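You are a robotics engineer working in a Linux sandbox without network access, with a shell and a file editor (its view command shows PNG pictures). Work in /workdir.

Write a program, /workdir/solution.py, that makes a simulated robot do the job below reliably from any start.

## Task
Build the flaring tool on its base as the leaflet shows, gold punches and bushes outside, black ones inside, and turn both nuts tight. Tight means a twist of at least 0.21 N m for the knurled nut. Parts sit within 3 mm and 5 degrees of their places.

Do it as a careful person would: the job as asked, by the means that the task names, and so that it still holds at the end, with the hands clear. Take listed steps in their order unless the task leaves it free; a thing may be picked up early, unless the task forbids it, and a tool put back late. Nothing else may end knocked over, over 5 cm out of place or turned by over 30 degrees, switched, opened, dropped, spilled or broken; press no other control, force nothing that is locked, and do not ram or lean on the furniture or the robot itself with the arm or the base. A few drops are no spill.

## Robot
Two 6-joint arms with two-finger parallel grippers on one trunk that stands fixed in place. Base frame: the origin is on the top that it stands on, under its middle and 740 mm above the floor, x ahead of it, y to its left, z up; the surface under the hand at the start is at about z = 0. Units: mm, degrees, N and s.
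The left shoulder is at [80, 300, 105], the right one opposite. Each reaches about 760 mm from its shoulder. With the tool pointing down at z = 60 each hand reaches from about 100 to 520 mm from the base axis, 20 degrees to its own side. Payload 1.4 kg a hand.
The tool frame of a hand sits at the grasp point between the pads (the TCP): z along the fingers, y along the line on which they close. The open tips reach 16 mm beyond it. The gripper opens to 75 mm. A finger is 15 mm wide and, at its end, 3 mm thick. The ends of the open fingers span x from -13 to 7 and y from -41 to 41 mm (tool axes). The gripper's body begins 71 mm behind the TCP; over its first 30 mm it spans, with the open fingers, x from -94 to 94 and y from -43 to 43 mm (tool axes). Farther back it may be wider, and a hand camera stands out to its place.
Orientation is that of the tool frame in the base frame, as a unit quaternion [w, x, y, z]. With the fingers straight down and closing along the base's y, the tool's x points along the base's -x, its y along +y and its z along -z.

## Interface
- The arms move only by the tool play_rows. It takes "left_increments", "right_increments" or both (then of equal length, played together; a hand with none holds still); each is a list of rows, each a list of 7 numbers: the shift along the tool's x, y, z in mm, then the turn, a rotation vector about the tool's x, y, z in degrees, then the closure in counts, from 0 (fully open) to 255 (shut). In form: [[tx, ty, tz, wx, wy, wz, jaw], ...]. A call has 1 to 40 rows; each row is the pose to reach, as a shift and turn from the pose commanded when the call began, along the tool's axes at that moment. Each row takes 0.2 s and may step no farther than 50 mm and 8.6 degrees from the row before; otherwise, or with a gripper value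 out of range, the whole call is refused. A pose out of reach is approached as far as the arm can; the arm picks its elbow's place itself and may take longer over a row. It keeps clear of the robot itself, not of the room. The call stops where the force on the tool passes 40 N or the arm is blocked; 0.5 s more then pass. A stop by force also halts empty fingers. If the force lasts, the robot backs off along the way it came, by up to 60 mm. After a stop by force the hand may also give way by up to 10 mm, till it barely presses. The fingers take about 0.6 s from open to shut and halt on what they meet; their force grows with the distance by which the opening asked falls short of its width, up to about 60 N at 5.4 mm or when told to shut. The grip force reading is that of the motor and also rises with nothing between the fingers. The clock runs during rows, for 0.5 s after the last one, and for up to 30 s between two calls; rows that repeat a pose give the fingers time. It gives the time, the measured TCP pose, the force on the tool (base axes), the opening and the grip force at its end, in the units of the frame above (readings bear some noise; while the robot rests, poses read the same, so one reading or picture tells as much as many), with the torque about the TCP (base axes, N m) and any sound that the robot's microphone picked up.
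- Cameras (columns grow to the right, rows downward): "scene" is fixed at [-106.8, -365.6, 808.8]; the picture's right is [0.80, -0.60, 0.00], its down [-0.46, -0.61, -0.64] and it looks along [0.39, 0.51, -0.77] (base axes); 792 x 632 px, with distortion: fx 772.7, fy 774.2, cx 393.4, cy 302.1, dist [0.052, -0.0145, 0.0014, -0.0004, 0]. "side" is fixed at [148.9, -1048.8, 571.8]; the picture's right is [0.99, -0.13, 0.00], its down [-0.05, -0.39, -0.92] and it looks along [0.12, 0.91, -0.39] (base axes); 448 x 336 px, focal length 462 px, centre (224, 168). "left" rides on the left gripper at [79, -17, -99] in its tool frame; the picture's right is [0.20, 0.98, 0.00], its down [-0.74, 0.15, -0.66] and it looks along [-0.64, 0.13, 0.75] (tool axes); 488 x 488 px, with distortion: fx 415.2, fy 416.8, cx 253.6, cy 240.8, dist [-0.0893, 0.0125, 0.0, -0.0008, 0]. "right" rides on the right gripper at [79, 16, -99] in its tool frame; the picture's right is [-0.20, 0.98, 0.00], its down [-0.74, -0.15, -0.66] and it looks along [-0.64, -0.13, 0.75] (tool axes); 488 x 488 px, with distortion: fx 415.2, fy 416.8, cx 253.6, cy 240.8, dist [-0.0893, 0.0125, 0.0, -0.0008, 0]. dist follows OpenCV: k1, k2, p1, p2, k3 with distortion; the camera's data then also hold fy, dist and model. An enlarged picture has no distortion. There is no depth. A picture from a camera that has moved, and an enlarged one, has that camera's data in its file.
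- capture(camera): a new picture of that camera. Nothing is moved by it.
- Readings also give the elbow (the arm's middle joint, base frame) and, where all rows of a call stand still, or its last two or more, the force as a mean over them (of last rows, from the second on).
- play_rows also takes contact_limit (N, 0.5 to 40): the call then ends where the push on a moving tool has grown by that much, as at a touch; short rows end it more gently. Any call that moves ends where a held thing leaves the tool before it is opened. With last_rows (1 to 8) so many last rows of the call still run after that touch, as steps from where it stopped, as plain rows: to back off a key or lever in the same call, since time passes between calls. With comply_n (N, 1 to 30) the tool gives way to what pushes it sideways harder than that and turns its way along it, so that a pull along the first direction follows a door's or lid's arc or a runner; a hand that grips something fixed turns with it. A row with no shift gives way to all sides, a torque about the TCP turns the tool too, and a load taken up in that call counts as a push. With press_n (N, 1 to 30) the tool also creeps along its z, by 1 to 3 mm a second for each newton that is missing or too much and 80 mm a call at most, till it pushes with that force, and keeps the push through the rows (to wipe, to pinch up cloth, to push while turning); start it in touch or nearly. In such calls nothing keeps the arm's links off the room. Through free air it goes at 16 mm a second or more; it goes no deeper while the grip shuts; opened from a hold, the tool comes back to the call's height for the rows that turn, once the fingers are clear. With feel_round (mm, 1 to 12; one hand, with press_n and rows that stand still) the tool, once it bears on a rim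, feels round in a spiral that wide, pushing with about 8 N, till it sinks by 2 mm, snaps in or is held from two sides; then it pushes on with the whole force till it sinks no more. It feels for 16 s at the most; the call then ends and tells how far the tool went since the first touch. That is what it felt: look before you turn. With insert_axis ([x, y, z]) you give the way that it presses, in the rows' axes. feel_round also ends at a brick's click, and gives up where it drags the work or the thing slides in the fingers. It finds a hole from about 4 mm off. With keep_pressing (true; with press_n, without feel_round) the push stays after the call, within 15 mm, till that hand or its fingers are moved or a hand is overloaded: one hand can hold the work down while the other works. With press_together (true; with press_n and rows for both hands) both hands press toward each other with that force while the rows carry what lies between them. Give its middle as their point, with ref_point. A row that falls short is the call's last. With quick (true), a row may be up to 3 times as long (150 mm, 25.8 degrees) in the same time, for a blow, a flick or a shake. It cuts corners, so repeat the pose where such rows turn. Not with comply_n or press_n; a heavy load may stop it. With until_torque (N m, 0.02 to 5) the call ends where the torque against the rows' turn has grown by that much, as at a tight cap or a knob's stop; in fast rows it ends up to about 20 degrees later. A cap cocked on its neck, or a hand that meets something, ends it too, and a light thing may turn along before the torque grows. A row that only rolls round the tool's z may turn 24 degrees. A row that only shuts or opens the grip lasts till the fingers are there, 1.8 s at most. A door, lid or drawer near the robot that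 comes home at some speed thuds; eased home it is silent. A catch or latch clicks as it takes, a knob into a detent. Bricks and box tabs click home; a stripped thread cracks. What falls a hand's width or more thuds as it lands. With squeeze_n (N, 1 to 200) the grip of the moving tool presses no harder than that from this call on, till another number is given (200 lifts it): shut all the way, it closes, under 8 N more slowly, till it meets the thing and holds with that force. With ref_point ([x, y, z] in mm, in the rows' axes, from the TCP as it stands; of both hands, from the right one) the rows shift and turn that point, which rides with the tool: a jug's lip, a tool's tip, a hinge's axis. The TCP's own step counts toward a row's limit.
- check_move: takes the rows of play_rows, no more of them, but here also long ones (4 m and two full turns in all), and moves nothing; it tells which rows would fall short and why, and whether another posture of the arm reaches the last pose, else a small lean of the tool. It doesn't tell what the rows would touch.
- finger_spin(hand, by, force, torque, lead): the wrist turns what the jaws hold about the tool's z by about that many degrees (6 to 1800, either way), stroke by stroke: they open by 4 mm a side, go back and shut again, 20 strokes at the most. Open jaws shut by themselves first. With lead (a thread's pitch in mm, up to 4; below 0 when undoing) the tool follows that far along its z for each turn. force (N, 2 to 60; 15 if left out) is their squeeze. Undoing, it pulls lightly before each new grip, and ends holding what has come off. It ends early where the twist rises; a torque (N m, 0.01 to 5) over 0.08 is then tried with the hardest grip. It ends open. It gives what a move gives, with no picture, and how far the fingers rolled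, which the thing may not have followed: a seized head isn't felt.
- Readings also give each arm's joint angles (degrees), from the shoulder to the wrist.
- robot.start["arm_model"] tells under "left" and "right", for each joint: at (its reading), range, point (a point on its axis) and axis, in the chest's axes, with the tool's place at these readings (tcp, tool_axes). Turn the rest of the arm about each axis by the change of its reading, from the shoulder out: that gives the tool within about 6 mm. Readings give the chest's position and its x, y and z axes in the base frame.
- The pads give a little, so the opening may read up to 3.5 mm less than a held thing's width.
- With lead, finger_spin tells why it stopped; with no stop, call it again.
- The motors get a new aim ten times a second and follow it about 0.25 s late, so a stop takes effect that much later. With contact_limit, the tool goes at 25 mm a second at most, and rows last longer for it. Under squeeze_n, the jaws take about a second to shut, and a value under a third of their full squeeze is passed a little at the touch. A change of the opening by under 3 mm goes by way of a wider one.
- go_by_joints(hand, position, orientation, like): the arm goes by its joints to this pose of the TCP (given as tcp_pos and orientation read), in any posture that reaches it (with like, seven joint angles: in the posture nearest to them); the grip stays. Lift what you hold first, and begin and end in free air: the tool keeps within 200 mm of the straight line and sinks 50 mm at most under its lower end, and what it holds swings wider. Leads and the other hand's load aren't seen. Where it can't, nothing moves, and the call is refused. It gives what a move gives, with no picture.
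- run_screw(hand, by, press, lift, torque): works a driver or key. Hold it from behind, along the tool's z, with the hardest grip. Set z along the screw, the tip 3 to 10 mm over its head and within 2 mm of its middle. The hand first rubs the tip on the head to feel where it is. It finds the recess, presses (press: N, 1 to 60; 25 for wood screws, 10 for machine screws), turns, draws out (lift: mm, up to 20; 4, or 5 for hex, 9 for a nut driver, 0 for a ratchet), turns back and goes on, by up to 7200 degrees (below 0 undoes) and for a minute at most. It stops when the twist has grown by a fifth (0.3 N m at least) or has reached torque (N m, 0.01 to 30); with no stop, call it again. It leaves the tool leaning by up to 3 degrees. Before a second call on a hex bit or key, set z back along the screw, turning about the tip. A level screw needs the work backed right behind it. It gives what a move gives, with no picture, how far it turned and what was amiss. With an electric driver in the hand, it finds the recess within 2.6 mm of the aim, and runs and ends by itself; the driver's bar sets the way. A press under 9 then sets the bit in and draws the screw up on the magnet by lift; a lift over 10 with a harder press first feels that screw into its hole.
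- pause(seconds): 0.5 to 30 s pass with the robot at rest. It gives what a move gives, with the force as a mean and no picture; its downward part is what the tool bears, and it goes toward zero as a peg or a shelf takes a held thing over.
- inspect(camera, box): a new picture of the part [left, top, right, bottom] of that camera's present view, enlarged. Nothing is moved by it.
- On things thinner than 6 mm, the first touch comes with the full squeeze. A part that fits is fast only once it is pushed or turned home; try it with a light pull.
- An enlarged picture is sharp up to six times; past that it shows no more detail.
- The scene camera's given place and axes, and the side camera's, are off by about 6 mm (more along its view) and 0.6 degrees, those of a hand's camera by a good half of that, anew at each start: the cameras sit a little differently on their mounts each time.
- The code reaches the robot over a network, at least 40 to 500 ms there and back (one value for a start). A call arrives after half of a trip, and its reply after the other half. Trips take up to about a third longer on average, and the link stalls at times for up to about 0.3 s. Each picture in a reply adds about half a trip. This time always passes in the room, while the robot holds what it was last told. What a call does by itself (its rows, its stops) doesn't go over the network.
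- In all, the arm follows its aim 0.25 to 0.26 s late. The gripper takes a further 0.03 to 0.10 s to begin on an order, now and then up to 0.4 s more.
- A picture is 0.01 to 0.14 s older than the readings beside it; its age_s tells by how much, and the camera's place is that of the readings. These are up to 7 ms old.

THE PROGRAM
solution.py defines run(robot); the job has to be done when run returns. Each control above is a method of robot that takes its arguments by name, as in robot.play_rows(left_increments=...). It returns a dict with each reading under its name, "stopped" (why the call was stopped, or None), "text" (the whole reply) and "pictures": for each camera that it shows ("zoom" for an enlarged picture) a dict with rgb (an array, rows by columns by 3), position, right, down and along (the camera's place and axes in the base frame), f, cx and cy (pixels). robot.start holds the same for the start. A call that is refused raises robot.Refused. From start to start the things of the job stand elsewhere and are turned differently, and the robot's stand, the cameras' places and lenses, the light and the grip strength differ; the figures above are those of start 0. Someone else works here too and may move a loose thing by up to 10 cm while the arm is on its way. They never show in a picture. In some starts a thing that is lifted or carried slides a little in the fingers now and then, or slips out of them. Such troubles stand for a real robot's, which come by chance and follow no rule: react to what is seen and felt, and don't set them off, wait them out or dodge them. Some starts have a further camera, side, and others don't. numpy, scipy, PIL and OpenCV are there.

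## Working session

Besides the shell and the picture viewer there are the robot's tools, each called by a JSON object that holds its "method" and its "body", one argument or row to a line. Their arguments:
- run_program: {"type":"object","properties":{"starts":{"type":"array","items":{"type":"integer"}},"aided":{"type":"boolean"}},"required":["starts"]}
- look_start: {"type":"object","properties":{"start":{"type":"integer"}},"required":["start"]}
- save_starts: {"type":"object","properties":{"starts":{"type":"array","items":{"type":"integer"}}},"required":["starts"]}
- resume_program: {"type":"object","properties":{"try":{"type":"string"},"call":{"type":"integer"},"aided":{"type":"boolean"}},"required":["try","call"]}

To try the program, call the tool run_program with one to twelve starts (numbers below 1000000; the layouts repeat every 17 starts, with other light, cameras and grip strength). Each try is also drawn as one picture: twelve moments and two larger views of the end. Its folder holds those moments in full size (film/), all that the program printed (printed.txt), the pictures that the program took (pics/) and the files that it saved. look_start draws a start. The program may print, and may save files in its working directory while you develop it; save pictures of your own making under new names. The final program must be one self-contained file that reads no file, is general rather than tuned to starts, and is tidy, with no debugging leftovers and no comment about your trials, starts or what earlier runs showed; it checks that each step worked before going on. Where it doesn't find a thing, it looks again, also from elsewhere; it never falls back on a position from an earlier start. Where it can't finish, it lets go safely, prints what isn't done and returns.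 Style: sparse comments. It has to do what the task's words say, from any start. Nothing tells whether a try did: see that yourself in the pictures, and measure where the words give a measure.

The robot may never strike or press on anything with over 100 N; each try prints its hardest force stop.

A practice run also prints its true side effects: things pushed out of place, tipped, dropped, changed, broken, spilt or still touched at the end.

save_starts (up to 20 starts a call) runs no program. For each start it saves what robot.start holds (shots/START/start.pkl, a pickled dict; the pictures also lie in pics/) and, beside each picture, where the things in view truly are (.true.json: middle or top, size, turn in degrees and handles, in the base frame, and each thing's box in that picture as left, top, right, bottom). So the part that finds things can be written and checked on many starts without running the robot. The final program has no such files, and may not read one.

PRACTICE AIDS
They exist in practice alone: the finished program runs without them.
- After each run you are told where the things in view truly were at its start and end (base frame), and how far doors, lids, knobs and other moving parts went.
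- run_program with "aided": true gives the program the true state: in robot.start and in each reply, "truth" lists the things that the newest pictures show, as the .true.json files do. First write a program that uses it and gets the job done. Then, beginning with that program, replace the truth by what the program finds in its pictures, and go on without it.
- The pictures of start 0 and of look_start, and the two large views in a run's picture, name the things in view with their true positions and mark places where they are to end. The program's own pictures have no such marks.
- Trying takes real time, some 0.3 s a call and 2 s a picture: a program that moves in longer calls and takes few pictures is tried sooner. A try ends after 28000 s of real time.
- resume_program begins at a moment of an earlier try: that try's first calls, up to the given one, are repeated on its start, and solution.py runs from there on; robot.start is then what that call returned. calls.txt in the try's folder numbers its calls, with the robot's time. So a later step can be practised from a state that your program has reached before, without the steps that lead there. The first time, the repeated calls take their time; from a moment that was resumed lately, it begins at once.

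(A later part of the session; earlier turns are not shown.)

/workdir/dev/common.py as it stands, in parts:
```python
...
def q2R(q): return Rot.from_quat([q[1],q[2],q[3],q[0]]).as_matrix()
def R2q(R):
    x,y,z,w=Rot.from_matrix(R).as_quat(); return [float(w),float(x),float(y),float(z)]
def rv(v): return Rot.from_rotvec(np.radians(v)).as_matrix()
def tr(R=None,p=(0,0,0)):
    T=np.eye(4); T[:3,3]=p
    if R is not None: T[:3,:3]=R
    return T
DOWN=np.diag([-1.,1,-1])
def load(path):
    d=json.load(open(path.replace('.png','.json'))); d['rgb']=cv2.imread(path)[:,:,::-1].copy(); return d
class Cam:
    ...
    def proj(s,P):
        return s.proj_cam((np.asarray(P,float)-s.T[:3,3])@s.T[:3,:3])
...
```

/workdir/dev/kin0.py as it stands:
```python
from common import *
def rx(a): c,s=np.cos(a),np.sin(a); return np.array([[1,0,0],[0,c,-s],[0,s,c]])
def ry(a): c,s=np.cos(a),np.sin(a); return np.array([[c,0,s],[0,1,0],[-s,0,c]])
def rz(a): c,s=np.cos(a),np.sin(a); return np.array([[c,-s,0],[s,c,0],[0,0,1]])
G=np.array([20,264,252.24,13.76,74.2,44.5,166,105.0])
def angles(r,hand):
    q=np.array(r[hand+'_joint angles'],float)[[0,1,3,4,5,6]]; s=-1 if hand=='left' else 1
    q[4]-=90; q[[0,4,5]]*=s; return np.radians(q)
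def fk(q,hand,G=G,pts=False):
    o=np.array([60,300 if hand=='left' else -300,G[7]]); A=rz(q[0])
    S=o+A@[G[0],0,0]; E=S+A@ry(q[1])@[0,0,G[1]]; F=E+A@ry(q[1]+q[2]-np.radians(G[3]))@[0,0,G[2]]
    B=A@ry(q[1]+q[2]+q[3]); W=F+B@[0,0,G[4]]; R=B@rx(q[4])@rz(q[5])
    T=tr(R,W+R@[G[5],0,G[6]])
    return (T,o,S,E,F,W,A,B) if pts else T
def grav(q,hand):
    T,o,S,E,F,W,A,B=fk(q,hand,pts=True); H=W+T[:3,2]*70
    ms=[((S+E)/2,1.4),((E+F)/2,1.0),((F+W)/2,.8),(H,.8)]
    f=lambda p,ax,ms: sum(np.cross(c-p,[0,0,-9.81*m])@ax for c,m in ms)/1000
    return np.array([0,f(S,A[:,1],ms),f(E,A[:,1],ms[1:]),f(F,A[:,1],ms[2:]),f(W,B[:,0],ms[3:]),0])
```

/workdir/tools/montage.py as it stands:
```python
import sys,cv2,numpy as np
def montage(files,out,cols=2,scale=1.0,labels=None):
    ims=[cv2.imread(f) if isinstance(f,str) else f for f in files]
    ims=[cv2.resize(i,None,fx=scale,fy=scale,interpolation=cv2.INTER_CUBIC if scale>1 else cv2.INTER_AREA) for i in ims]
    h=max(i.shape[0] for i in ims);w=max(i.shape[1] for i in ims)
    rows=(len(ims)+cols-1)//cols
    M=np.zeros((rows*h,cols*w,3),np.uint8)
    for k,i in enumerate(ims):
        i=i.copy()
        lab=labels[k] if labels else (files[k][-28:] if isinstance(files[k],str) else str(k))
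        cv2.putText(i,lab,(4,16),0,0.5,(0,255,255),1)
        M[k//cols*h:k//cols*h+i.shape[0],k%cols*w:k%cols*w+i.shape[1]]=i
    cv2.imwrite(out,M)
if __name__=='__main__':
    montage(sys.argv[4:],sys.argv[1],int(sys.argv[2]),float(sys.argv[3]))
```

```bash
cd /workdir; cat > dev/arm0.py <<'E'
from kin0 import *
G[:]=[20.1,263.7,252.1,13.73,73.4,44.0,166.3,105.0]
LO=np.radians([-148,-88,2,-88,-88,-118]); HI=np.radians([148,118,175,88,88,118])
def ik(T,hand):
    R=T[:3,:3]; W=T[:3,3]-R@[G[5],0,G[6]]-[60,300 if hand=='left' else -300,G[7]]
    q0=np.arctan2(W[1],W[0]); L=rz(q0).T@R; q4=-np.arcsin(L[1,2]); ph=np.arctan2(L[0,2],L[2,2])%(2*np.pi); q5=np.arctan2(L[1,0],L[1,1])
    dx=np.hypot(W[0],W[1])-G[0]-G[4]*np.sin(ph); dz=W[2]-G[4]*np.cos(ph); c=(dx*dx+dz*dz-G[1]**2-G[2]**2)/(2*G[1]*G[2])
    if abs(c)>1: return None
    e=np.arccos(c); q1=np.arctan2(dx,dz)-np.arctan2(G[2]*np.sin(e),G[1]+G[2]*c); q2=e+np.radians(G[3])
    q=np.array([q0,q1,q2,ph-q1-q2,q4,q5])
    return q if (q>LO).all() and (q<HI).all() else None
def plog(D): return np.r_[D[:3,3],np.degrees(Rot.from_matrix(D[:3,:3]).as_rotvec())]
def pexp(x): return tr(rv(x[3:6]),x[:3])
inv=np.linalg.inv
def pose(p,yaw=0,pitch=0): return tr(rv([0,0,yaw])@rv([0,-pitch,0])@DOWN,p)
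class Arm:
    def __init__(s,robot,hand):
        s.robot,s.hand=robot,hand; s.r=robot.start; s.cmd=s.read(); s.jaw=0
    def read(s): return tr(q2R(s.r[s.hand+'_orientation']),s.r[s.hand+'_tcp_pos'])
    def show(s,tag):
        r=s.r;h=s.hand; print(tag,'t',r['time_s'],r[h+'_tcp_pos'],'err',np.round(plog(inv(s.cmd)@s.read()),1),'F',r.get(h+'_mean force',r[h+'_contact_force']),'M',r[h+'_moment'],'w',r[h+'_width'],r[h+'_finger_force'],r['stopped'],{k:v for k,v in r.items() if k not in s.robot.start and 'mean force' not in k and 'allow a turn' not in k})
    def rows(s,poses,jaw=None,**k):
        if jaw is not None: s.jaw=jaw
        for i in range(0,len(poses),40):
            P=poses[i:i+40]
            s.r=s.robot.play_rows(**{s.hand+'_increments':[[float(v) for v in plog(inv(s.cmd)@T)]+[s.jaw] for T in P]},**k)
            s.cmd=s.read() if s.r['stopped'] or 'press_n' in k else P[-1]
            if s.r['stopped']: break
        return s.r
    def line(s,T,step=40,hold=0,**k):
        d=plog(inv(s.cmd)@T); n=int(max(np.linalg.norm(d[:3])/step,np.linalg.norm(d[3:])/8))+1
        return s.rows([s.cmd@pexp(d*(i+1)/n) for i in range(n)]+[T]*hold,**k)
    def go(s,T):
        s.r=s.robot.go_by_joints(hand=s.hand,position=[float(v) for v in T[:3,3]],orientation=R2q(T[:3,:3])); s.cmd=T
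    def open(s,w,**k): return s.rows([s.cmd],jaw=int(round(255*(1-w/75))),**k)
E
cat > solution.py <<'E'
import sys; sys.path.insert(0,'/workdir/dev')
from arm0 import *
def run(robot):
    L=Arm(robot,'left'); Rr=Arm(robot,'right'); log=[]
    def shot(tag,a,cam,box=None):
        z=robot.inspect(camera=cam,box=box)['pictures']['zoom'] if box else robot.capture(camera=cam)['pictures'][cam]
        log.append((tag,a.r,z))
    # fingers over the bare table
    L.line(pose([200,600,100],30),hold=3)
    for w in (75,40,12,0):
        L.open(w); shot('fl',L,'left'); shot('fl',L,'left',[110,100,400,390])
    shot('fl',L,'left',[215,150,297,232])
    # gripper seen by the other hand
    L.open(40)
    L.go(pose([330,60,120],0)); 
    Rr.go(tr(rv([0,0,90])@rv([0,-55,0])@DOWN,[350,-170,230])); Rr.rows([Rr.cmd]*3)
    for yaw in (0,-90):
        L.line(pose([330,60,150],yaw),hold=3); shot('side',L,'right'); shot('side',L,'right',[110,0,400,290])
    Rr.go(pose([330,-300,130]))
    # table touch
    L.go(pose([250,0,140],-60)); L.open(0); L.line(pose([250,0,30],-60),hold=3); L.show('above')
    shot('touch',L,'left')
    L.line(pose([250,0,-10],-60),step=3,contact_limit=4); L.show('touch'); shot('touch',L,'left')
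    L.rows([L.cmd]*5); L.show('rest')
    L.rows([L.cmd]*10,press_n=8); L.show('press'); shot('touch',L,'left')
    L.line(pose([250,0,150],-60),hold=2); L.show('up'); L.open(40)
    # drag the base by its near post
    u=np.array([np.cos(np.radians(50)),np.sin(np.radians(50)),0]); p=np.array([361,112,0])-80*u
    L.line(pose(p+[0,0,150],-40),hold=2); L.line(pose(p+[0,0,90],-40),hold=2,step=20); L.show('at post'); shot('post',L,'left')
    L.open(0); L.show('grip')
    for k in range(1,5):
        L.line(pose(p-u*20*k+[0,0,90],-40),step=4,hold=2); L.show('drag'); 
    shot('post',L,'scene')
    L.line(pose(p-u*80+[0,0,105],-40),step=3,hold=10); L.show('lift')
    L.line(pose(p-u*80+[0,0,90],-40),step=3,hold=5); L.show('down')
    L.line(pose(p-u*80+[0,0,90],0),step=3,hold=5); L.show('twist')
    L.open(40); L.line(pose(p-u*80+[0,0,160],0)); shot('post',L,'scene')
    pickle.dump(log,open('log.pkl','wb'))
E
```

```text
(no output)
```

{"method": "run_program", "body": {
  "starts": [10]
}}

```text
start 10: the program ran to its end; ended at 69 s after 51 calls; force stops 1, the hardest at 40 N; side effects: none; picture: runs/006_start10/film.png
truly, at the start (base frame, mm): tool base middle [361.0, 112.0, 58.0], turned 50.0 degrees; die plate middle [229.0, -188.0, 7.0], turned -96.0 degrees; punch plate middle [368.0, -138.0, 13.0], turned -163.0 degrees; backing plate middle [567.0, -245.0, 26.0], turned -83.0 degrees; gold die bush middle [317.0, 458.0, 34.0], turned -90.0 degrees; gold punch middle [503.0, 171.0, 5.0], turned -64.0 degrees; black die bush middle [317.0, 354.0, 34.0], turned -90.0 degrees; black punch middle [251.0, 287.0, 5.0], turned -124.0 degrees; black die bush middle [317.0, 302.0, 34.0], turned -90.0 degrees; black punch middle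 [531.0, 441.0, 5.0], turned -147.0 degrees; gold die bush middle [317.0, 406.0, 34.0], turned -90.0 degrees; gold punch middle [337.0, 230.0, 5.0], turned -100.0 degrees; dowel pin middle [259.0, 462.0, 20.0], turned 118.0 degrees; brass collar middle [421.0, 406.0, 40.0], turned -90.0 degrees; die spring middle [473.0, 406.0, 54.0], turned -90.0 degrees; dowel pin middle [211.0, 178.0, 20.0], turned 74.0 degrees
truly, at the end (base frame, mm): tool base middle [332.0, 36.0, 58.0], turned 37.0 degrees; die plate middle [229.0, -188.0, 7.0], turned -96.0 degrees; punch plate middle [368.0, -138.0, 13.0], turned -163.0 degrees; backing plate middle [567.0, -245.0, 26.0], turned -83.0 degrees; gold die bush middle [317.0, 458.0, 34.0], turned -90.0 degrees; gold punch middle [503.0, 171.0, 5.0], turned -64.0 degrees; black die bush middle [317.0, 354.0, 34.0], turned -90.0 degrees; black punch middle [251.0, 287.0, 5.0], turned -124.0 degrees; black die bush middle [317.0, 302.0, 34.0], turned -90.0 degrees; black punch middle [531.0, 441.0, 5.0], turned -147.0 degrees; gold die bush middle [317.0, 406.0, 34.0], turned -90.0 degrees; gold punch middle [337.0, 230.0, 5.0], turned -100.0 degrees; dowel pin middle [259.0, 462.0, 20.0], turned 118.0 degrees; brass collar middle [421.0, 406.0, 40.0], turned -90.0 degrees; die spring middle [473.0, 406.0, 54.0], turned -90.0 degrees; dowel pin middle [211.0, 178.0, 20.0], turned 74.0 degrees
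7] err [ 0. -0.  0.  0. -0.  0.] F [-3.1, 1.8, -1.1] M [0.0, 0.01, 0.0] w 0.0 0.1 stopped in row 2 (left hand): the force on the tool changed by as much as was asked; the commanded pose now lies on the row's line, as far along as the tool got {'stops so far': '1, the hardest at 40 N', 'stopped in row 2 (left hand)': "the force on the tool changed by as much as was asked; the commanded pose now lies on the row's line, as far along as the tool got"}
rest t 34.2 [235.3, -3.8, 69.7] err [-0.1  0.2 -0.   0.  -0.   0. ] F [-1.8, 1.99, -0.87] M [-0.01, 0.02, -0.01] w 0.0 0.1 None {'stops so far': '1, the hardest at 40 N'}
press t 37.1 [230.8, -4.7, 59.0] err [ 0.  0. -0.  0.  0. -0.] F [-1.26, -2.51, 5.51] M [0.18, -0.26, -0.1] w 0.0 0.1 None {'stops so far': '1, the hardest at 40 N'}
up t 39.4 [252.1, 1.6, 144.0] err [ 0.3  2.6  6.  -1.  -0.4  0. ] F [0.74, -2.14, 1.37] M [0.01, 0.03, 0.02] w 0.0 0.1 None {'stops so far': '1, the hardest at 40 N'}
at post t 44.6 [313.4, 52.3, 86.9] err [-1.9  3.7  3.1 -0.9 -0.3  0.2] F [3.56, -3.92, 0.98] M [-0.03, -0.01, 0.0] w 40.0 0.1 None {'stops so far': '1, the hardest at 40 N'}
grip t 46.4 [313.4, 52.4, 87.1] err [-1.8  3.7  2.9 -1.1 -0.4  0.2] F [4.44, -4.16, 1.25] M [0.05, 0.03, 0.01] w 0.0 45.5 None {'stops so far': '1, the hardest at 40 N'}
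drag t 48.8 [301.6, 35.4, 89.5] err [-3.7  3.1  0.5 -1.  -0.8  0.1] F [-3.65, 5.17, -2.03] M [-0.02, -0.03, -0.04] w 0.0 45.4 None {'stops so far': '1, the hardest at 40 N'}
drag t 51.1 [287.7, 21.0, 88.1] err [-2.3  3.2  1.9 -0.9 -0.8  0.2] F [0.55, 0.44, 0.88] M [-0.01, -0.05, -0.02] w 0.0 45.0 None {'stops so far': '1, the hardest at 40 N'}
drag t 53.5 [280.5, 10.8, 89.0] err [-3.4 10.7  1.  -2.6 -1.   0.9] F [-0.48, 7.25, -0.27] M [-0.16, 0.11, -0.06] w 0.0 45.7 None {'stops so far': '1, the hardest at 40 N'}
drag t 55.8 [278.4, 8.4, 91.6] err [-3.3 27.5 -1.6 -7.1 -1.2  2. ] F [5.42, 12.48, 1.2] M [-0.35, 0.28, 0.06] w 0.0 44.8 None {'stops so far': '1, the hardest at 40 N'}
lift t 60.2 [273.7, 3.9, 103.7] err [-2.6 21.1  1.3 -5.8 -0.7  1.4] F [2.43, 9.3, -2.12] M [-0.18, 0.06, 0.03] w 0.0 45.1 None {'stops so far': '1, the hardest at 40 N'}
down t 63.3 [273.9, 8.4, 95.7] err [ 0.1 24.7 -5.7 -6.5 -0.7  1.3] F [8.92, 2.05, 14.79] M [-0.24, 0.29, 0.09] w 0.0 45.0 None {'stops so far': '1, the hardest at 40 N'}
twist t 66.2 [264.4, 12.9, 92.0] err [-6.2 23.5 -2.  -5.7 -2.3  2.1] F [6.83, 4.11, 9.73] M [-0.22, 0.08, -0.02] w 0.0 45.2 None {'stops so far': '1, the hardest at 40 N'}
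```

```bash
cd /workdir; head -3 runs/006_start10/printed.txt | cut -c1-900; sed -n 14,36p runs/006_start10/calls.txt | cut -c1-200; cat > /tmp/a.py <<'E'
import sys; sys.path[:0]=['/workdir/dev','/workdir/tools']
from common import *
from montage import montage
log=pickle.load(open('runs/006_start10/log.pkl','rb'))
montage([p['rgb'][:,:,::-1] for t,r,p in log if t in('side','touch')]+[log[8][2]['rgb'][:,:,::-1]],'viz/m1.png',4,0.9)
E
python3 /tmp/a.py
```

```text
above t 30.2 [236.2, -3.7, 69.9] err [ 0.  0.  0. -0. -0. -0.] F [-2.9, 1.6, -0.4] M [0.04, 0.06, 0.09] w 0.0 0.1 stopped in row 4 (left hand): the force on the tool passed its limit at 40 N (the readings are from after the stop); the commanded pose is now the measured one {'stops so far': '1, the hardest at 40 N', 'stopped in row 4 (left hand)': 'the force on the tool passed its limit at 40 N (the readings are from after the stop); the commanded pose is now the measured one'}
touch t 32.0 [235.1, -3.8, 69.7] err [ 0. -0.  0.  0. -0.  0.] F [-3.1, 1.8, -1.1] M [0.0, 0.01, 0.0] w 0.0 0.1 stopped in row 2 (left hand): the force on the tool changed by as much as was asked; the commanded pose now lies on the row's line, as far along as the tool got {'stops so far': '1, the hardest at 40 N', 'stopped in row 2 (left hand)': "the force on the tool changed by as much as was asked; the commanded pose now lies on the row's line, as far along as the tool got"}
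rest t 34.2 [235.3, -3.8, 69.7] err [-0.1  0.2 -0.   0.  -0.   0. ] F [-1.8, 1.99, -0.87] M [-0.01, 0.02, -0.01] w 0.0 0.1 None {'stops so far': '1, the hardest at 40 N'}
14 10.9 s inspect
15 12.5 s play_rows
16 14.7 s go_by_joints
17 16.2 s go_by_joints
18 17.7 s play_rows
19 18.8 s play_rows
20 19.1 s capture
21 19.6 s inspect
22 23.6 s play_rows
23 24.0 s capture
24 24.4 s inspect
25 26.1 s go_by_joints
26 27.4 s go_by_joints
27 28.7 s play_rows
28 30.2 s play_rows
29 30.5 s capture
30 32.0 s play_rows
31 32.3 s capture
32 34.2 s play_rows
33 37.1 s play_rows
34 37.5 s capture
35 39.4 s play_rows
36 40.7 s play_rows
```

View /workdir/viz/m1.png

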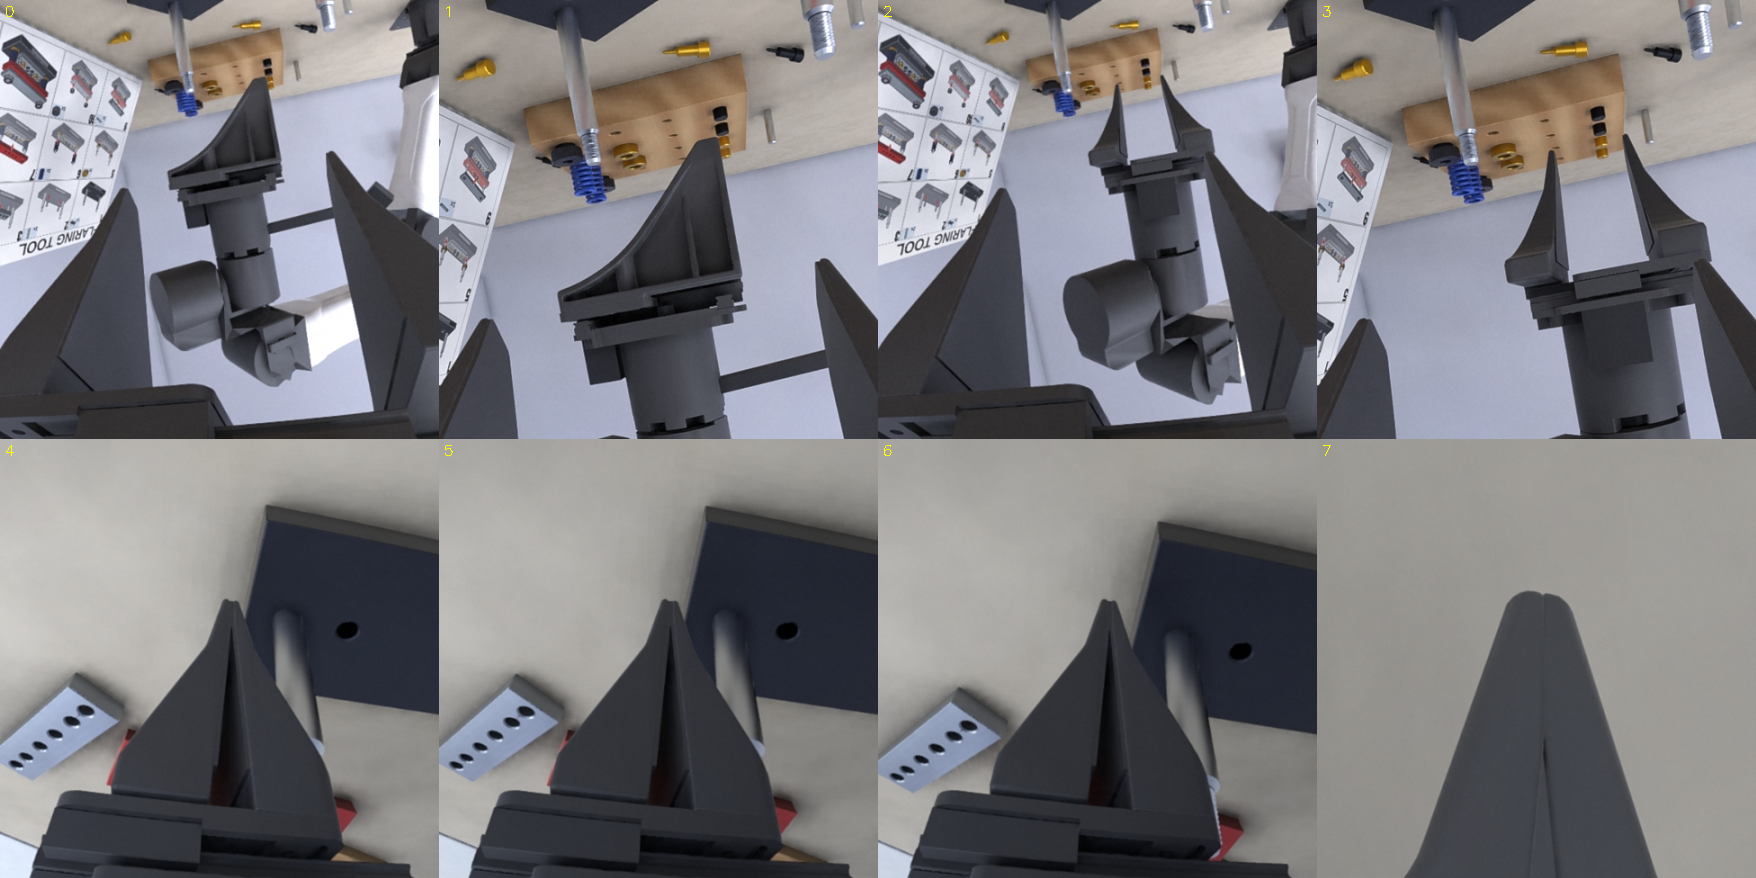

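```bash
cd /workdir; cat > /tmp/a.py <<'E'
import sys; sys.path[:0]=['/workdir/dev','/workdir/tools']
from common import *
from montage import montage
log=pickle.load(open('runs/006_start10/log.pkl','rb'))
P=[p['rgb'][:,:,::-1] for t,r,p in log if t in('post',)]
montage([P[0],P[1][100:588,250:738],P[2][100:588,250:738]],'viz/m1.png',3,1)
E
python3 /tmp/a.py
```

```text
(no output)
```

View /workdir/viz/m1.png

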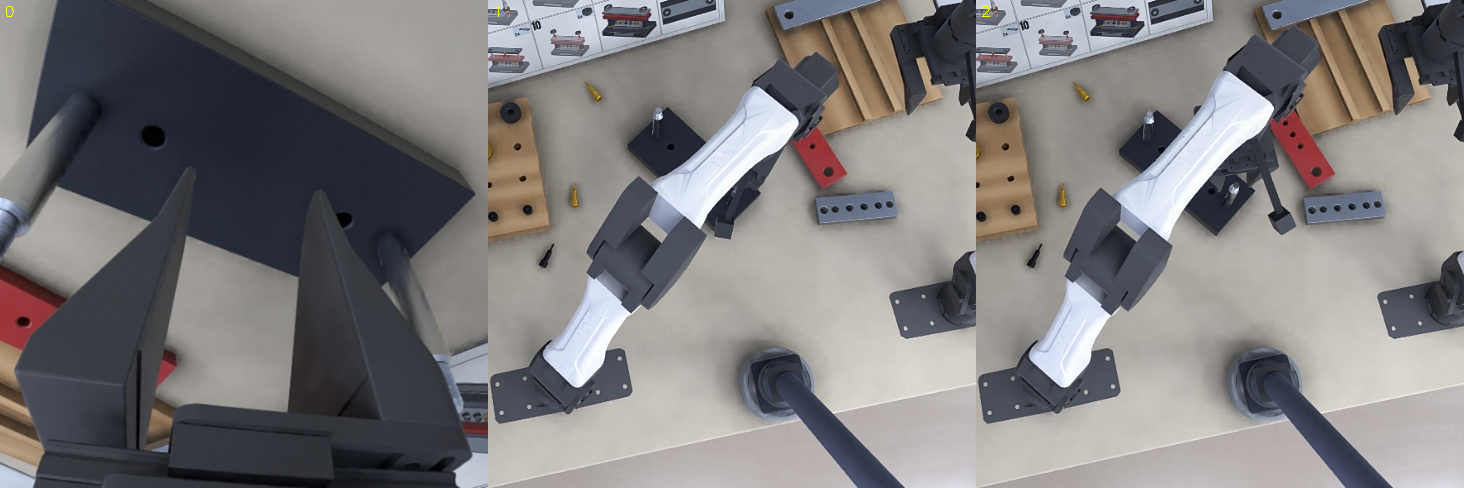

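View /workdir/runs/006_start10/film.png

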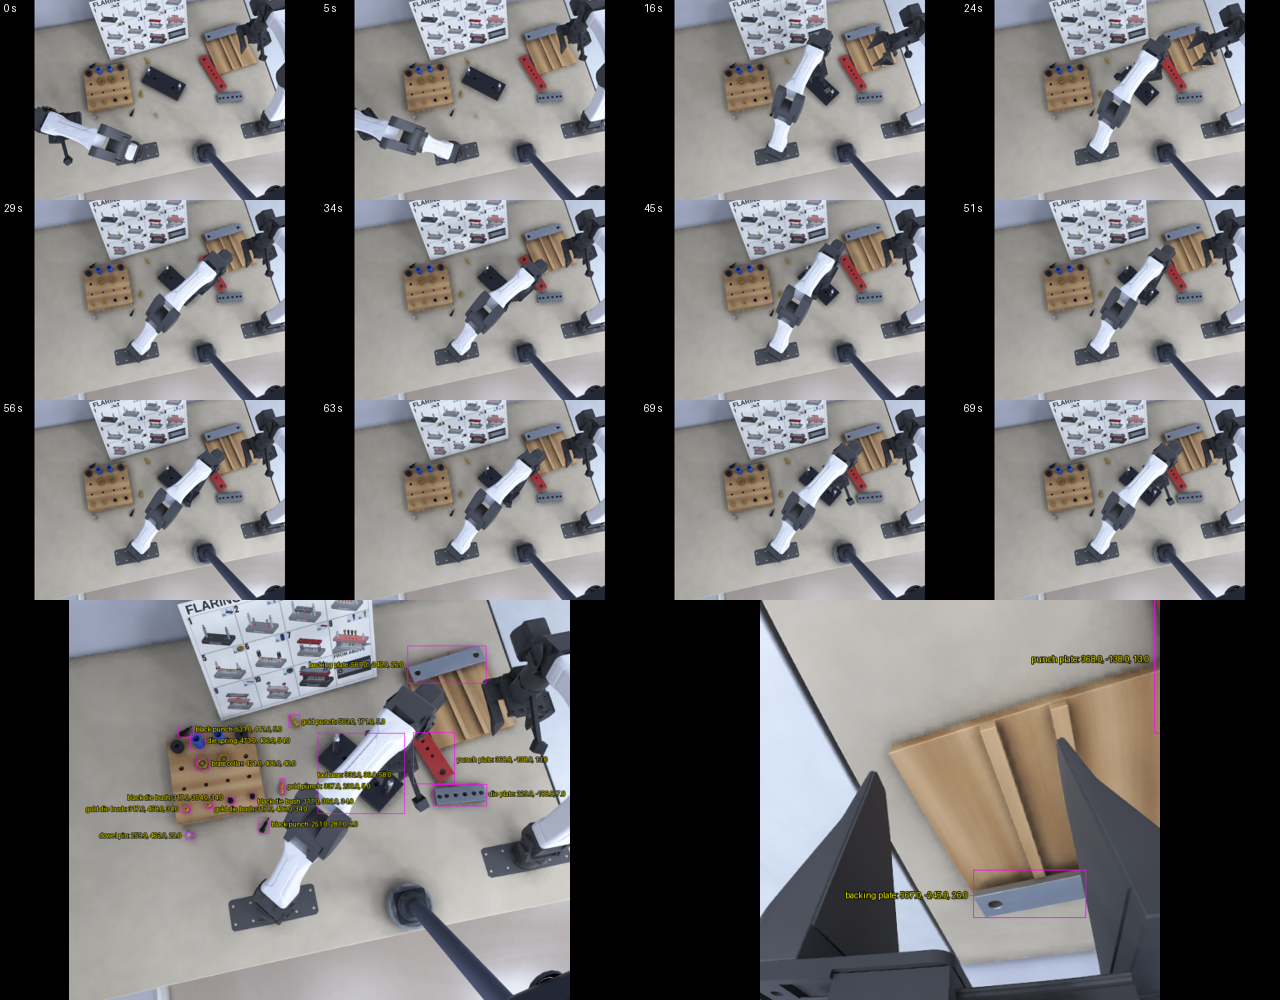

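```bash
cd /workdir; cat > solution.py <<'E'
import sys; sys.path.insert(0,'/workdir/dev')
from arm0 import *
def run(robot):
    L=Arm(robot,'left'); log=[]
    def shot(tag,a,cam,box=None):
        z=robot.inspect(camera=cam,box=box)['pictures']['zoom'] if box else robot.capture(camera=cam)['pictures'][cam]
        log.append((tag,a.r,z))
    L.go(pose([250,-20,150],-60)); L.open(0); L.line(pose([200,-20,150],-90)); L.line(pose([200,-20,30],-90),hold=3,step=20); L.show('above')
    L.line(pose([200,-20,20],-90),step=2,hold=3); L.show('above')
    for z in (16,13,10,8,6,4,2,0,-3,-6):
        L.line(pose([200,-20,z],-90),step=1,hold=3); L.show('z%d'%z)
    shot('touch',L,'left'); shot('touch',L,'scene',[440,330,560,450])
    L.line(pose([200,-20,150],-90),hold=2); L.show('up'); L.open(40)
    u=np.array([np.cos(np.radians(50)),np.sin(np.radians(50)),0]); p=np.array([361,112,0])-80*u
    L.line(pose(p+[0,0,160],-40),hold=2); shot('post',L,'left'); L.line(pose(p+[0,0,85],-40),hold=2,step=20); L.show('at post'); shot('post',L,'left')
    L.open(0); L.show('grip')
    for k in range(1,7):
        L.line(pose(p-u*20*k+[0,0,85],-40),step=4,hold=2); L.show('drag'); 
    shot('post',L,'left')
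    p=p-u*110
    L.line(pose(p+[0,0,85],-40),step=3,hold=5); L.show('relax')
    L.line(pose(p+[0,0,110],-40),step=3,hold=10); L.show('lift'); shot('post',L,'left')
    L.line(pose(p+[0,0,85],-40),step=3,hold=5); L.show('down')
    for k in range(1,6):
        L.line(pose(p+[0,0,85],-40-10*k),step=3,hold=3); L.show('twist')
    shot('post',L,'left')
    L.open(40); L.line(pose(p+[0,0,160],-90)); shot('post',L,'left')
    pickle.dump(log,open('log.pkl','wb'))
E
```

```text
(no output)
```

{"method": "run_program", "body": {
  "starts": [10]
}}

```text
start 10: the program crashed; ended at 0 s after 1 calls; force stops 0; side effects: none; picture: runs/007_start10/film.png
truly, at the start (base frame, mm): tool base middle [361.0, 112.0, 58.0], turned 50.0 degrees; die plate middle [229.0, -188.0, 7.0], turned -96.0 degrees; punch plate middle [368.0, -138.0, 13.0], turned -163.0 degrees; backing plate middle [567.0, -245.0, 26.0], turned -83.0 degrees; gold die bush middle [317.0, 458.0, 34.0], turned -90.0 degrees; gold punch middle [503.0, 171.0, 5.0], turned -64.0 degrees; black die bush middle [317.0, 354.0, 34.0], turned -90.0 degrees; black punch middle [251.0, 287.0, 5.0], turned -124.0 degrees; black die bush middle [317.0, 302.0, 34.0], turned -90.0 degrees; black punch middle [531.0, 441.0, 5.0], turned -147.0 degrees; gold die bush middle [317.0, 406.0, 34.0], turned -90.0 degrees; gold punch middle [337.0, 230.0, 5.0], turned -100.0 degrees; dowel pin middle [259.0, 462.0, 20.0], turned 118.0 degrees; brass collar middle [421.0, 406.0, 40.0], turned -90.0 degrees; die spring middle [473.0, 406.0, 54.0], turned -90.0 degrees; dowel pin middle [211.0, 178.0, 20.0], turned 74.0 degrees
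truly, at the end (base frame, mm): tool base middle [361.0, 112.0, 58.0], turned 50.0 degrees; die plate middle [229.0, -188.0, 7.0], turned -96.0 degrees; punch plate middle [368.0, -138.0, 13.0], turned -163.0 degrees; backing plate middle [567.0, -245.0, 26.0], turned -83.0 degrees; gold die bush middle [317.0, 458.0, 34.0], turned -90.0 degrees; gold punch middle [503.0, 171.0, 5.0], turned -64.0 degrees; black die bush middle [317.0, 354.0, 34.0], turned -90.0 degrees; black punch middle [251.0, 287.0, 5.0], turned -124.0 degrees; black die bush middle [317.0, 302.0, 34.0], turned -90.0 degrees; black punch middle [531.0, 441.0, 5.0], turned -147.0 degrees; gold die bush middle [317.0, 406.0, 34.0], turned -90.0 degrees; gold punch middle [337.0, 230.0, 5.0], turned -100.0 degrees; dowel pin middle [259.0, 462.0, 20.0], turned 118.0 degrees; brass collar middle [421.0, 406.0, 40.0], turned -90.0 degrees; die spring middle [473.0, 406.0, 54.0], turned -90.0 degrees; dowel pin middle [211.0, 178.0, 20.0], turned 74.0 degrees
Traceback (most recent call last):
  File "solution.py", line 8, in run
    L.go(pose([250,-20,150],-60)); L.open(0); L.line(pose([200,-20,150],-90)); L.line(pose([200,-20,30],-90),hold=3,step=20); L.show('above')
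    ~~~~^^^^^^^^^^^^^^^^^^^^^^^^^
  File "/workdir/dev/arm0.py", line 34, in go
    s.r=s.robot.go_by_joints(hand=s.hand,position=[float(v) for v in T[:3,3]],orientation=R2q(T[:3,:3])); s.cmd=T
        ~~~~~~~~~~~~~~~~~~~~^^^^^^^^^^^^^^^^^^^^^^^^^^^^^^^^^^^^^^^^^^^^^^^^^^^^^^^^^^^^^^^^^^^^^^^^^^^^
Refused: it found no way there; nothing moved
```

```bash
cd /workdir; cat > /tmp/a.py <<'E'
import sys; sys.path[:0]=['/workdir/dev','/workdir/tools']
import arm0
from arm0 import *
arm0.HI[3]=3
print('wrist pitch joint; rows z, columns radius of the wrist axis from the arm axis')
print('     ',*['%4d'%r for r in range(100,521,30)])
for z in (0,30,60,90,105,120,135,150,165,180):
    row=[]
    for r in range(100,521,30):
        q=ik(pose([60+r-44,300,z]),'left'); row.append('   -' if q is None else '%4.0f'%np.degrees(q[3]))
    print('%4d:'%z,*row)
E
python3 /tmp/a.py
sed -i 's/L.go(pose(\[250,-20,150\],-60)); L.open(0); L.line(pose(\[200,-20,150\],-90));/L.go(pose([200,50,160],-70,20)); L.open(0); L.line(pose([200,-20,130],-90));/; s/L.line(pose(\[200,-20,150\],-90),hold=2)/L.line(pose([200,-20,135],-90),hold=2); L.line(pose([200,20,135],-40))/; s/p+\[0,0,160\],-40/p+[0,0,138],-40/; s/p+\[0,0,160\],-90/p+[0,0,138],-90/' solution.py
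```

```text
wrist pitch joint; rows z, columns radius of the wrist axis from the arm axis
       100  130  160  190  220  250  280  310  340  370  400  430  460  490  520
   0:   59   53   49   47   46   46   46   48   50   53   56   60   66   73    -
  30:   68   62   58   55   54   53   54   55   56   59   62   66   72   80    -
  60:   75   70   66   63   61   60   61   61   63   65   68   73   78   89    -
  90:   82   77   73   70   68   68   67   68   70   72   75   79   86    -    -
 105:   85   80   77   74   72   71   71   71   73   75   78   83   91    -    -
 120:   88   83   80   77   75   74   74   75   76   79   82   87   96    -    -
 135:   91   87   83   81   79   78   78   78   80   82   86   91    -    -    -
 150:   94   90   86   84   82   81   81   82   83   86   90   96    -    -    -
 165:   97   93   90   87   86   85   85   85   87   89   94  102    -    -    -
 180:   99   96   93   90   89   88   88   89   91   93   99    -    -    -    -
```

{"method": "run_program", "body": {
  "starts": [10]
}}

```text
start 10: the program ran to its end; ended at 84 s after 45 calls; force stops 0; side effects: none; picture: runs/008_start10/film.png
truly, at the start (base frame, mm): tool base middle [361.0, 112.0, 58.0], turned 50.0 degrees; die plate middle [229.0, -188.0, 7.0], turned -96.0 degrees; punch plate middle [368.0, -138.0, 13.0], turned -163.0 degrees; backing plate middle [567.0, -245.0, 26.0], turned -83.0 degrees; gold die bush middle [317.0, 458.0, 34.0], turned -90.0 degrees; gold punch middle [503.0, 171.0, 5.0], turned -64.0 degrees; black die bush middle [317.0, 354.0, 34.0], turned -90.0 degrees; black punch middle [251.0, 287.0, 5.0], turned -124.0 degrees; black die bush middle [317.0, 302.0, 34.0], turned -90.0 degrees;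 black punch middle [531.0, 441.0, 5.0], turned -147.0 degrees; gold die bush middle [317.0, 406.0, 34.0], turned -90.0 degrees; gold punch middle [337.0, 230.0, 5.0], turned -100.0 degrees; dowel pin middle [259.0, 462.0, 20.0], turned 118.0 degrees; brass collar middle [421.0, 406.0, 40.0], turned -90.0 degrees; die spring middle [473.0, 406.0, 54.0], turned -90.0 degrees; dowel pin middle [211.0, 178.0, 20.0], turned 74.0 degrees
truly, at the end (base frame, mm): tool base middle [297.0, 19.0, 58.0], turned 54.0 degrees; die plate middle [229.0, -188.0, 7.0], turned -96.0 degrees; punch plate middle [368.0, -138.0, 13.0], turned -163.0 degrees; backing plate middle [567.0, -245.0, 26.0], turned -83.0 degrees; gold die bush middle [317.0, 458.0, 34.0], turned -90.0 degrees; gold punch middle [503.0, 171.0, 5.0], turned -64.0 degrees; black die bush middle [317.0, 354.0, 34.0], turned -90.0 degrees; black punch middle [251.0, 287.0, 5.0], turned -124.0 degrees; black die bush middle [317.0, 302.0, 34.0], turned -90.0 degrees; black punch middle [531.0, 441.0, 5.0], turned -147.0 degrees; gold die bush middle [317.0, 406.0, 34.0], turned -90.0 degrees; gold punch middle [337.0, 230.0, 5.0], turned -100.0 degrees; dowel pin middle [259.0, 462.0, 20.0], turned 118.0 degrees; brass collar middle [421.0, 406.0, 40.0], turned -90.0 degrees; die spring middle [473.0, 406.0, 54.0], turned -90.0 degrees; dowel pin middle [211.0, 178.0, 20.0], turned 74.0 degrees
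0.2] F [-1.3, -0.47, 30.5] M [-0.31, 0.07, 0.0] w 0.0 43.3 None {}
z-6 t 32.2 [198.0, -15.9, 10.8] err [  4.1  -2.  -16.8  -0.1   0.4  -0.2] F [0.01, -5.86, 39.12] M [-0.22, 0.07, 0.0] w 0.0 43.7 None {}
up t 37.4 [199.3, 20.6, 134.9] err [ 0.9  0.   0.1 -0.2  0.2  0.2] F [-1.6, 1.0, -1.9] M [-0.02, -0.03, -0.02] w 0.0 43.7 None {}
at post t 42.8 [309.4, 52.6, 84.6] err [ 1.3  1.3  0.4 -0.3  0.5 -0.2] F [4.62, -4.42, 0.98] M [0.05, -0.01, 0.03] w 40.0 0.0 None {}
grip t 44.5 [307.7, 49.7, 84.1] err [ 0.8 -2.   0.9  0.5  0.2 -0.5] F [1.43, -4.51, 0.7] M [0.34, -0.22, -0.01] w 13.9 59.4 None {}
drag t 46.9 [303.8, 45.3, 84.0] err [ 0.9 12.1  1.  -2.2  0.2  1.3] F [3.87, 10.74, -0.11] M [-1.05, 0.63, 0.11] w 14.1 58.9 None {}
drag t 49.1 [292.8, 30.2, 84.5] err [-0.3 13.5  0.5 -2.9  0.1  2. ] F [5.37, 9.22, -0.82] M [-0.82, 0.64, 0.01] w 14.3 59.1 None {}
drag t 51.6 [280.5, 14.7, 84.7] err [-0.9 13.7  0.3 -2.6 -0.1  2. ] F [2.97, 11.73, -0.76] M [-0.9, 0.54, 0.02] w 14.1 59.1 None {}
drag t 53.9 [268.6, 1.1, 84.5] err [-0.5 15.7  0.5 -2.9 -0.3  2.5] F [7.41, 8.95, 2.02] M [-0.89, 0.69, -0.01] w 14.4 59.0 None {}
drag t 56.3 [255.8, -14.0, 85.0] err [-0.4 15.9  0.  -2.7 -0.1  2.2] F [3.34, 13.26, -0.42] M [-0.98, 0.57, 0.0] w 14.3 59.1 None {}
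drag t 58.8 [241.9, -30.2, 85.3] err [-0.2 14.5 -0.3 -2.7  0.   2. ] F [3.0, 13.56, -0.51] M [-0.98, 0.6, -0.01] w 14.3 59.3 None {}
relax t 61.8 [243.0, -29.0, 85.2] err [-0.2  6.1 -0.2 -1.2  0.1  1.4] F [4.73, -0.69, 1.65] M [-0.34, 0.33, -0.05] w 13.9 59.1 None {}
lift t 66.5 [247.0, -44.8, 97.1] err [-13.5  -3.4  12.9   1.   -2.1   0.5] F [-3.19, 10.31, -26.9] M [-0.82, 0.44, 0.05] w 13.9 59.3 None {}
down t 70.6 [245.4, -45.8, 85.9] err [-12.9  -5.2  -0.9   1.   -3.3  -0.3] F [4.41, -9.25, 7.95] M [0.53, -0.11, -0.04] w 13.7 59.3 None {}
twist t 72.4 [244.6, -45.8, 85.7] err [-13.1  -3.5  -0.7   0.5  -3.3  -2.3] F [-0.84, -1.2, 3.19] M [0.1, -0.21, 0.34] w 13.6 58.7 None {}
twist t 74.2 [243.5, -44.9, 86.2] err [-12.1  -1.7  -1.2   0.1  -3.1  -2.2] F [1.57, -3.87, 3.32] M [0.06, -0.01, 0.28] w 13.9 58.7 None {}
twist t 76.0 [244.0, -43.9, 86.0] err [-11.5   1.3  -1.   -0.2  -2.9  -1.1] F [0.24, -0.29, 2.42] M [-0.22, -0.05, 0.17] w 13.6 59.1 None {}
twist t 77.9 [243.8, -43.2, 86.1] err [-10.4   3.2  -1.1  -0.7  -2.7  -1.9] F [6.0, -6.05, 6.4] M [-0.13, 0.4, 0.34] w 13.9 59.1 None {}
twist t 79.7 [244.7, -41.9, 86.6] err [-8.4  5.8 -1.6 -0.9 -2.2 -0.6] F [6.39, -5.93, 4.85] M [-0.13, 0.57, 0.1] w 13.7 59.1 None {}
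```

```bash
cd /workdir; head -12 runs/008_start10/printed.txt | cut -c1-200; cat > /tmp/a.py <<'E'
import sys; sys.path[:0]=['/workdir/dev','/workdir/tools']
from common import *
from montage import montage
log=pickle.load(open('runs/008_start10/log.pkl','rb'))
P=[p['rgb'][:488,:488,::-1] if p['rgb'].shape[0]==488 else p['rgb'][72:560,150:638,::-1] for t,r,p in log]
montage(P,'viz/m1.png',4,0.85)
E
python3 /tmp/a.py
```

```text
above t 7.9 [199.5, -19.0, 30.4] err [ 1.  -0.5 -0.4  0.3 -0.2 -0.3] F [-0.22, -0.53, 1.62] M [0.02, 0.06, 0.08] w 0.0 43.5 None {}
above t 10.6 [199.2, -19.5, 21.3] err [ 0.5 -0.8 -1.3  0.3 -0.2 -0.2] F [-0.53, 1.69, 1.06] M [0.04, 0.04, 0.03] w 0.0 43.9 None {}
z16 t 13.0 [199.6, -19.6, 19.0] err [ 0.4 -0.4 -3.   0.3 -0.2 -0.2] F [-0.81, 1.19, 3.47] M [-0.06, 0.0, 0.02] w 0.0 43.7 None {}
z13 t 15.2 [199.3, -19.4, 18.4] err [ 0.6 -0.7 -5.4  0.3 -0.2 -0.2] F [1.31, -3.38, 11.16] M [-0.01, 0.07, 0.02] w 0.0 43.9 None {}
z10 t 17.5 [199.0, -19.7, 17.5] err [ 0.3 -1.  -7.5  0.2 -0.2 -0.2] F [-0.46, -0.04, 16.21] M [-0.11, 0.05, -0.02] w 0.0 43.3 None {}
z8 t 19.6 [199.1, -19.6, 17.3] err [ 0.4 -0.9 -9.3  0.2  0.  -0.2] F [-1.19, 1.36, 18.07] M [-0.18, 0.01, 0.01] w 0.0 44.0 None {}
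z6 t 21.6 [199.1, -18.7, 16.8] err [  1.3  -0.9 -10.8   0.2   0.1  -0.2] F [0.2, -2.82, 22.24] M [-0.08, 0.06, 0.0] w 0.0 43.7 None {}
z4 t 23.6 [199.0, -18.1, 16.0] err [  1.9  -1.  -12.    0.1   0.1  -0.2] F [-0.37, -0.89, 24.21] M [-0.19, 0.08, -0.01] w 0.0 43.5 None {}
z2 t 25.7 [198.7, -17.3, 15.5] err [  2.7  -1.3 -13.5   0.1   0.2  -0.2] F [-0.45, -1.93, 27.12] M [-0.14, 0.08, -0.01] w 0.0 43.5 None {}
z0 t 27.7 [198.4, -16.6, 13.0] err [  3.4  -1.6 -13.   -0.1   0.4  -0.2] F [0.33, -2.9, 29.34] M [-0.18, 0.07, 0.08] w 0.0 43.8 None {}
z-3 t 29.9 [198.2, -16.4, 11.8] err [  3.6  -1.8 -14.8  -0.    0.5  -0.2] F [-1.3, -0.47, 30.5] M [-0.31, 0.07, 0.0] w 0.0 43.3 None {}
z-6 t 32.2 [198.0, -15.9, 10.8] err [  4.1  -2.  -16.8  -0.1   0.4  -0.2] F [0.01, -5.86, 39.12] M [-0.22, 0.07, 0.0] w 0.0 43.7 None {}
```

View /workdir/viz/m1.png

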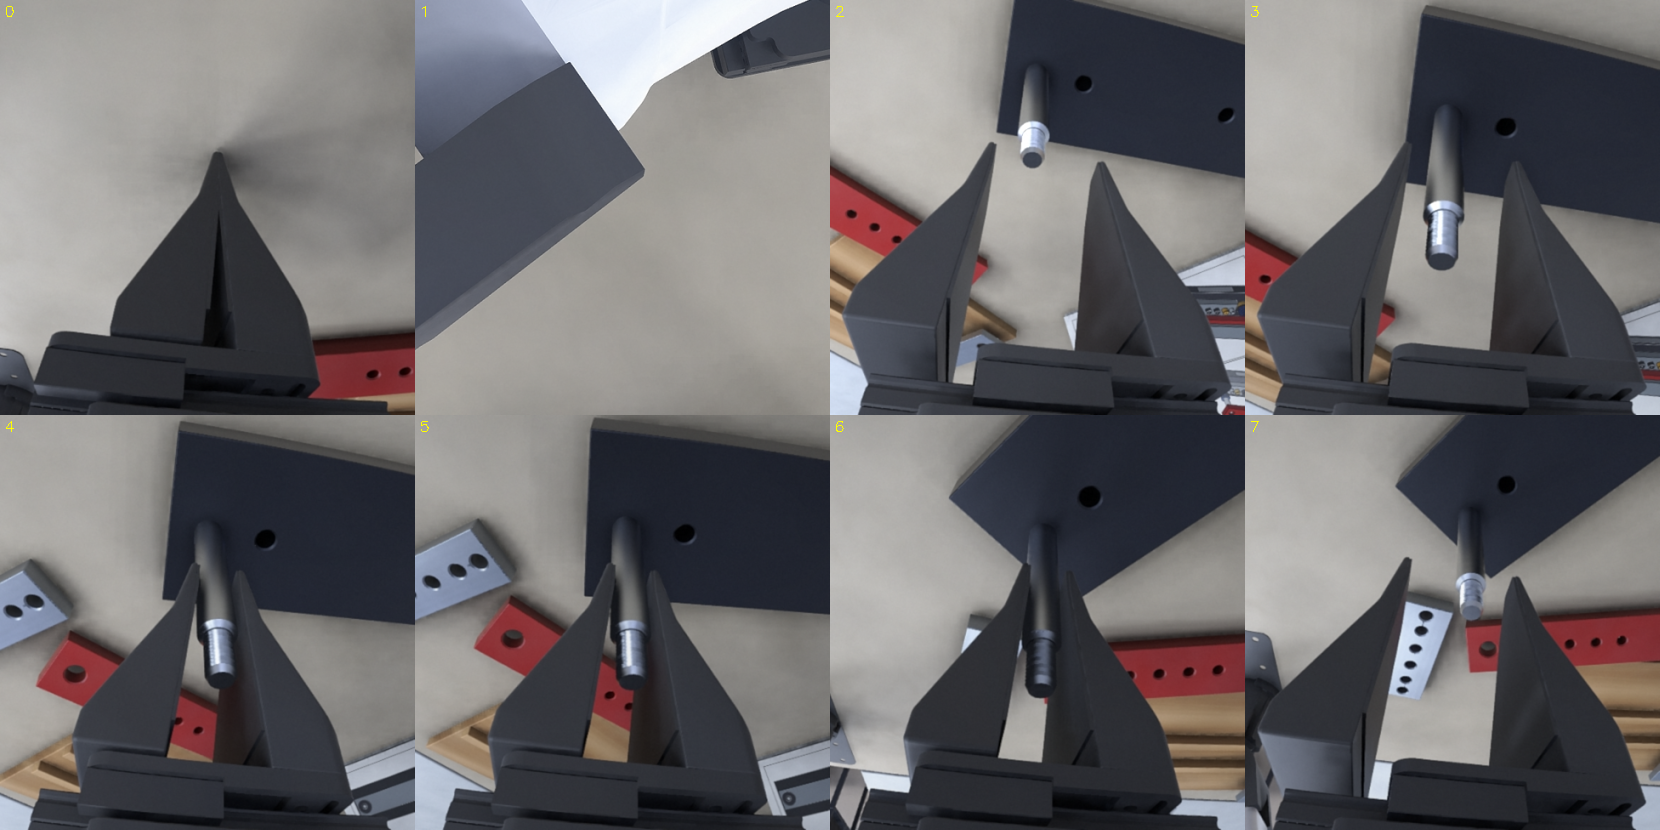

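```bash
cd /workdir; cat > solution.py <<'E'
import sys; sys.path.insert(0,'/workdir/dev')
from arm0 import *
def run(robot):
    L=Arm(robot,'left'); log=[]
    scene=Cam(robot.start['pictures']['scene'])
    def shot(tag,c,h):
        uv=scene.proj(c)
        z=robot.inspect(camera='scene',box=[int(uv[0]-h*1.25),int(uv[1]-h),int(uv[0]+h*1.25),int(uv[1]+h)])['pictures']['zoom']
        log.append((tag,L.r,z))
    c=np.array([330,80,330.]); d=c-scene.T[:3,3]; d/=np.linalg.norm(d)
    z=np.array([0.5,-0.8,0]); z-=d*(z@d); z/=np.linalg.norm(z)
    for tag,x in (('x',d),('y',np.cross(d,z)),('-y',-np.cross(d,z))):
        R=np.stack([x,np.cross(z,x),z],1); T=tr(R,c+R@[20,0,40])
        print(tag,ik(T,'left'))
        try: L.go(T)
        except robot.Refused as e: print(e); continue
        for w in ((0,40) if tag=='x' else (0,)):
            L.open(w); L.rows([L.cmd]*3); shot(tag,c-z*25,120); shot(tag,T[:3,3]-z*15,52)
    pickle.dump(log,open('log.pkl','wb'))
E
```

```text
(no output)
```

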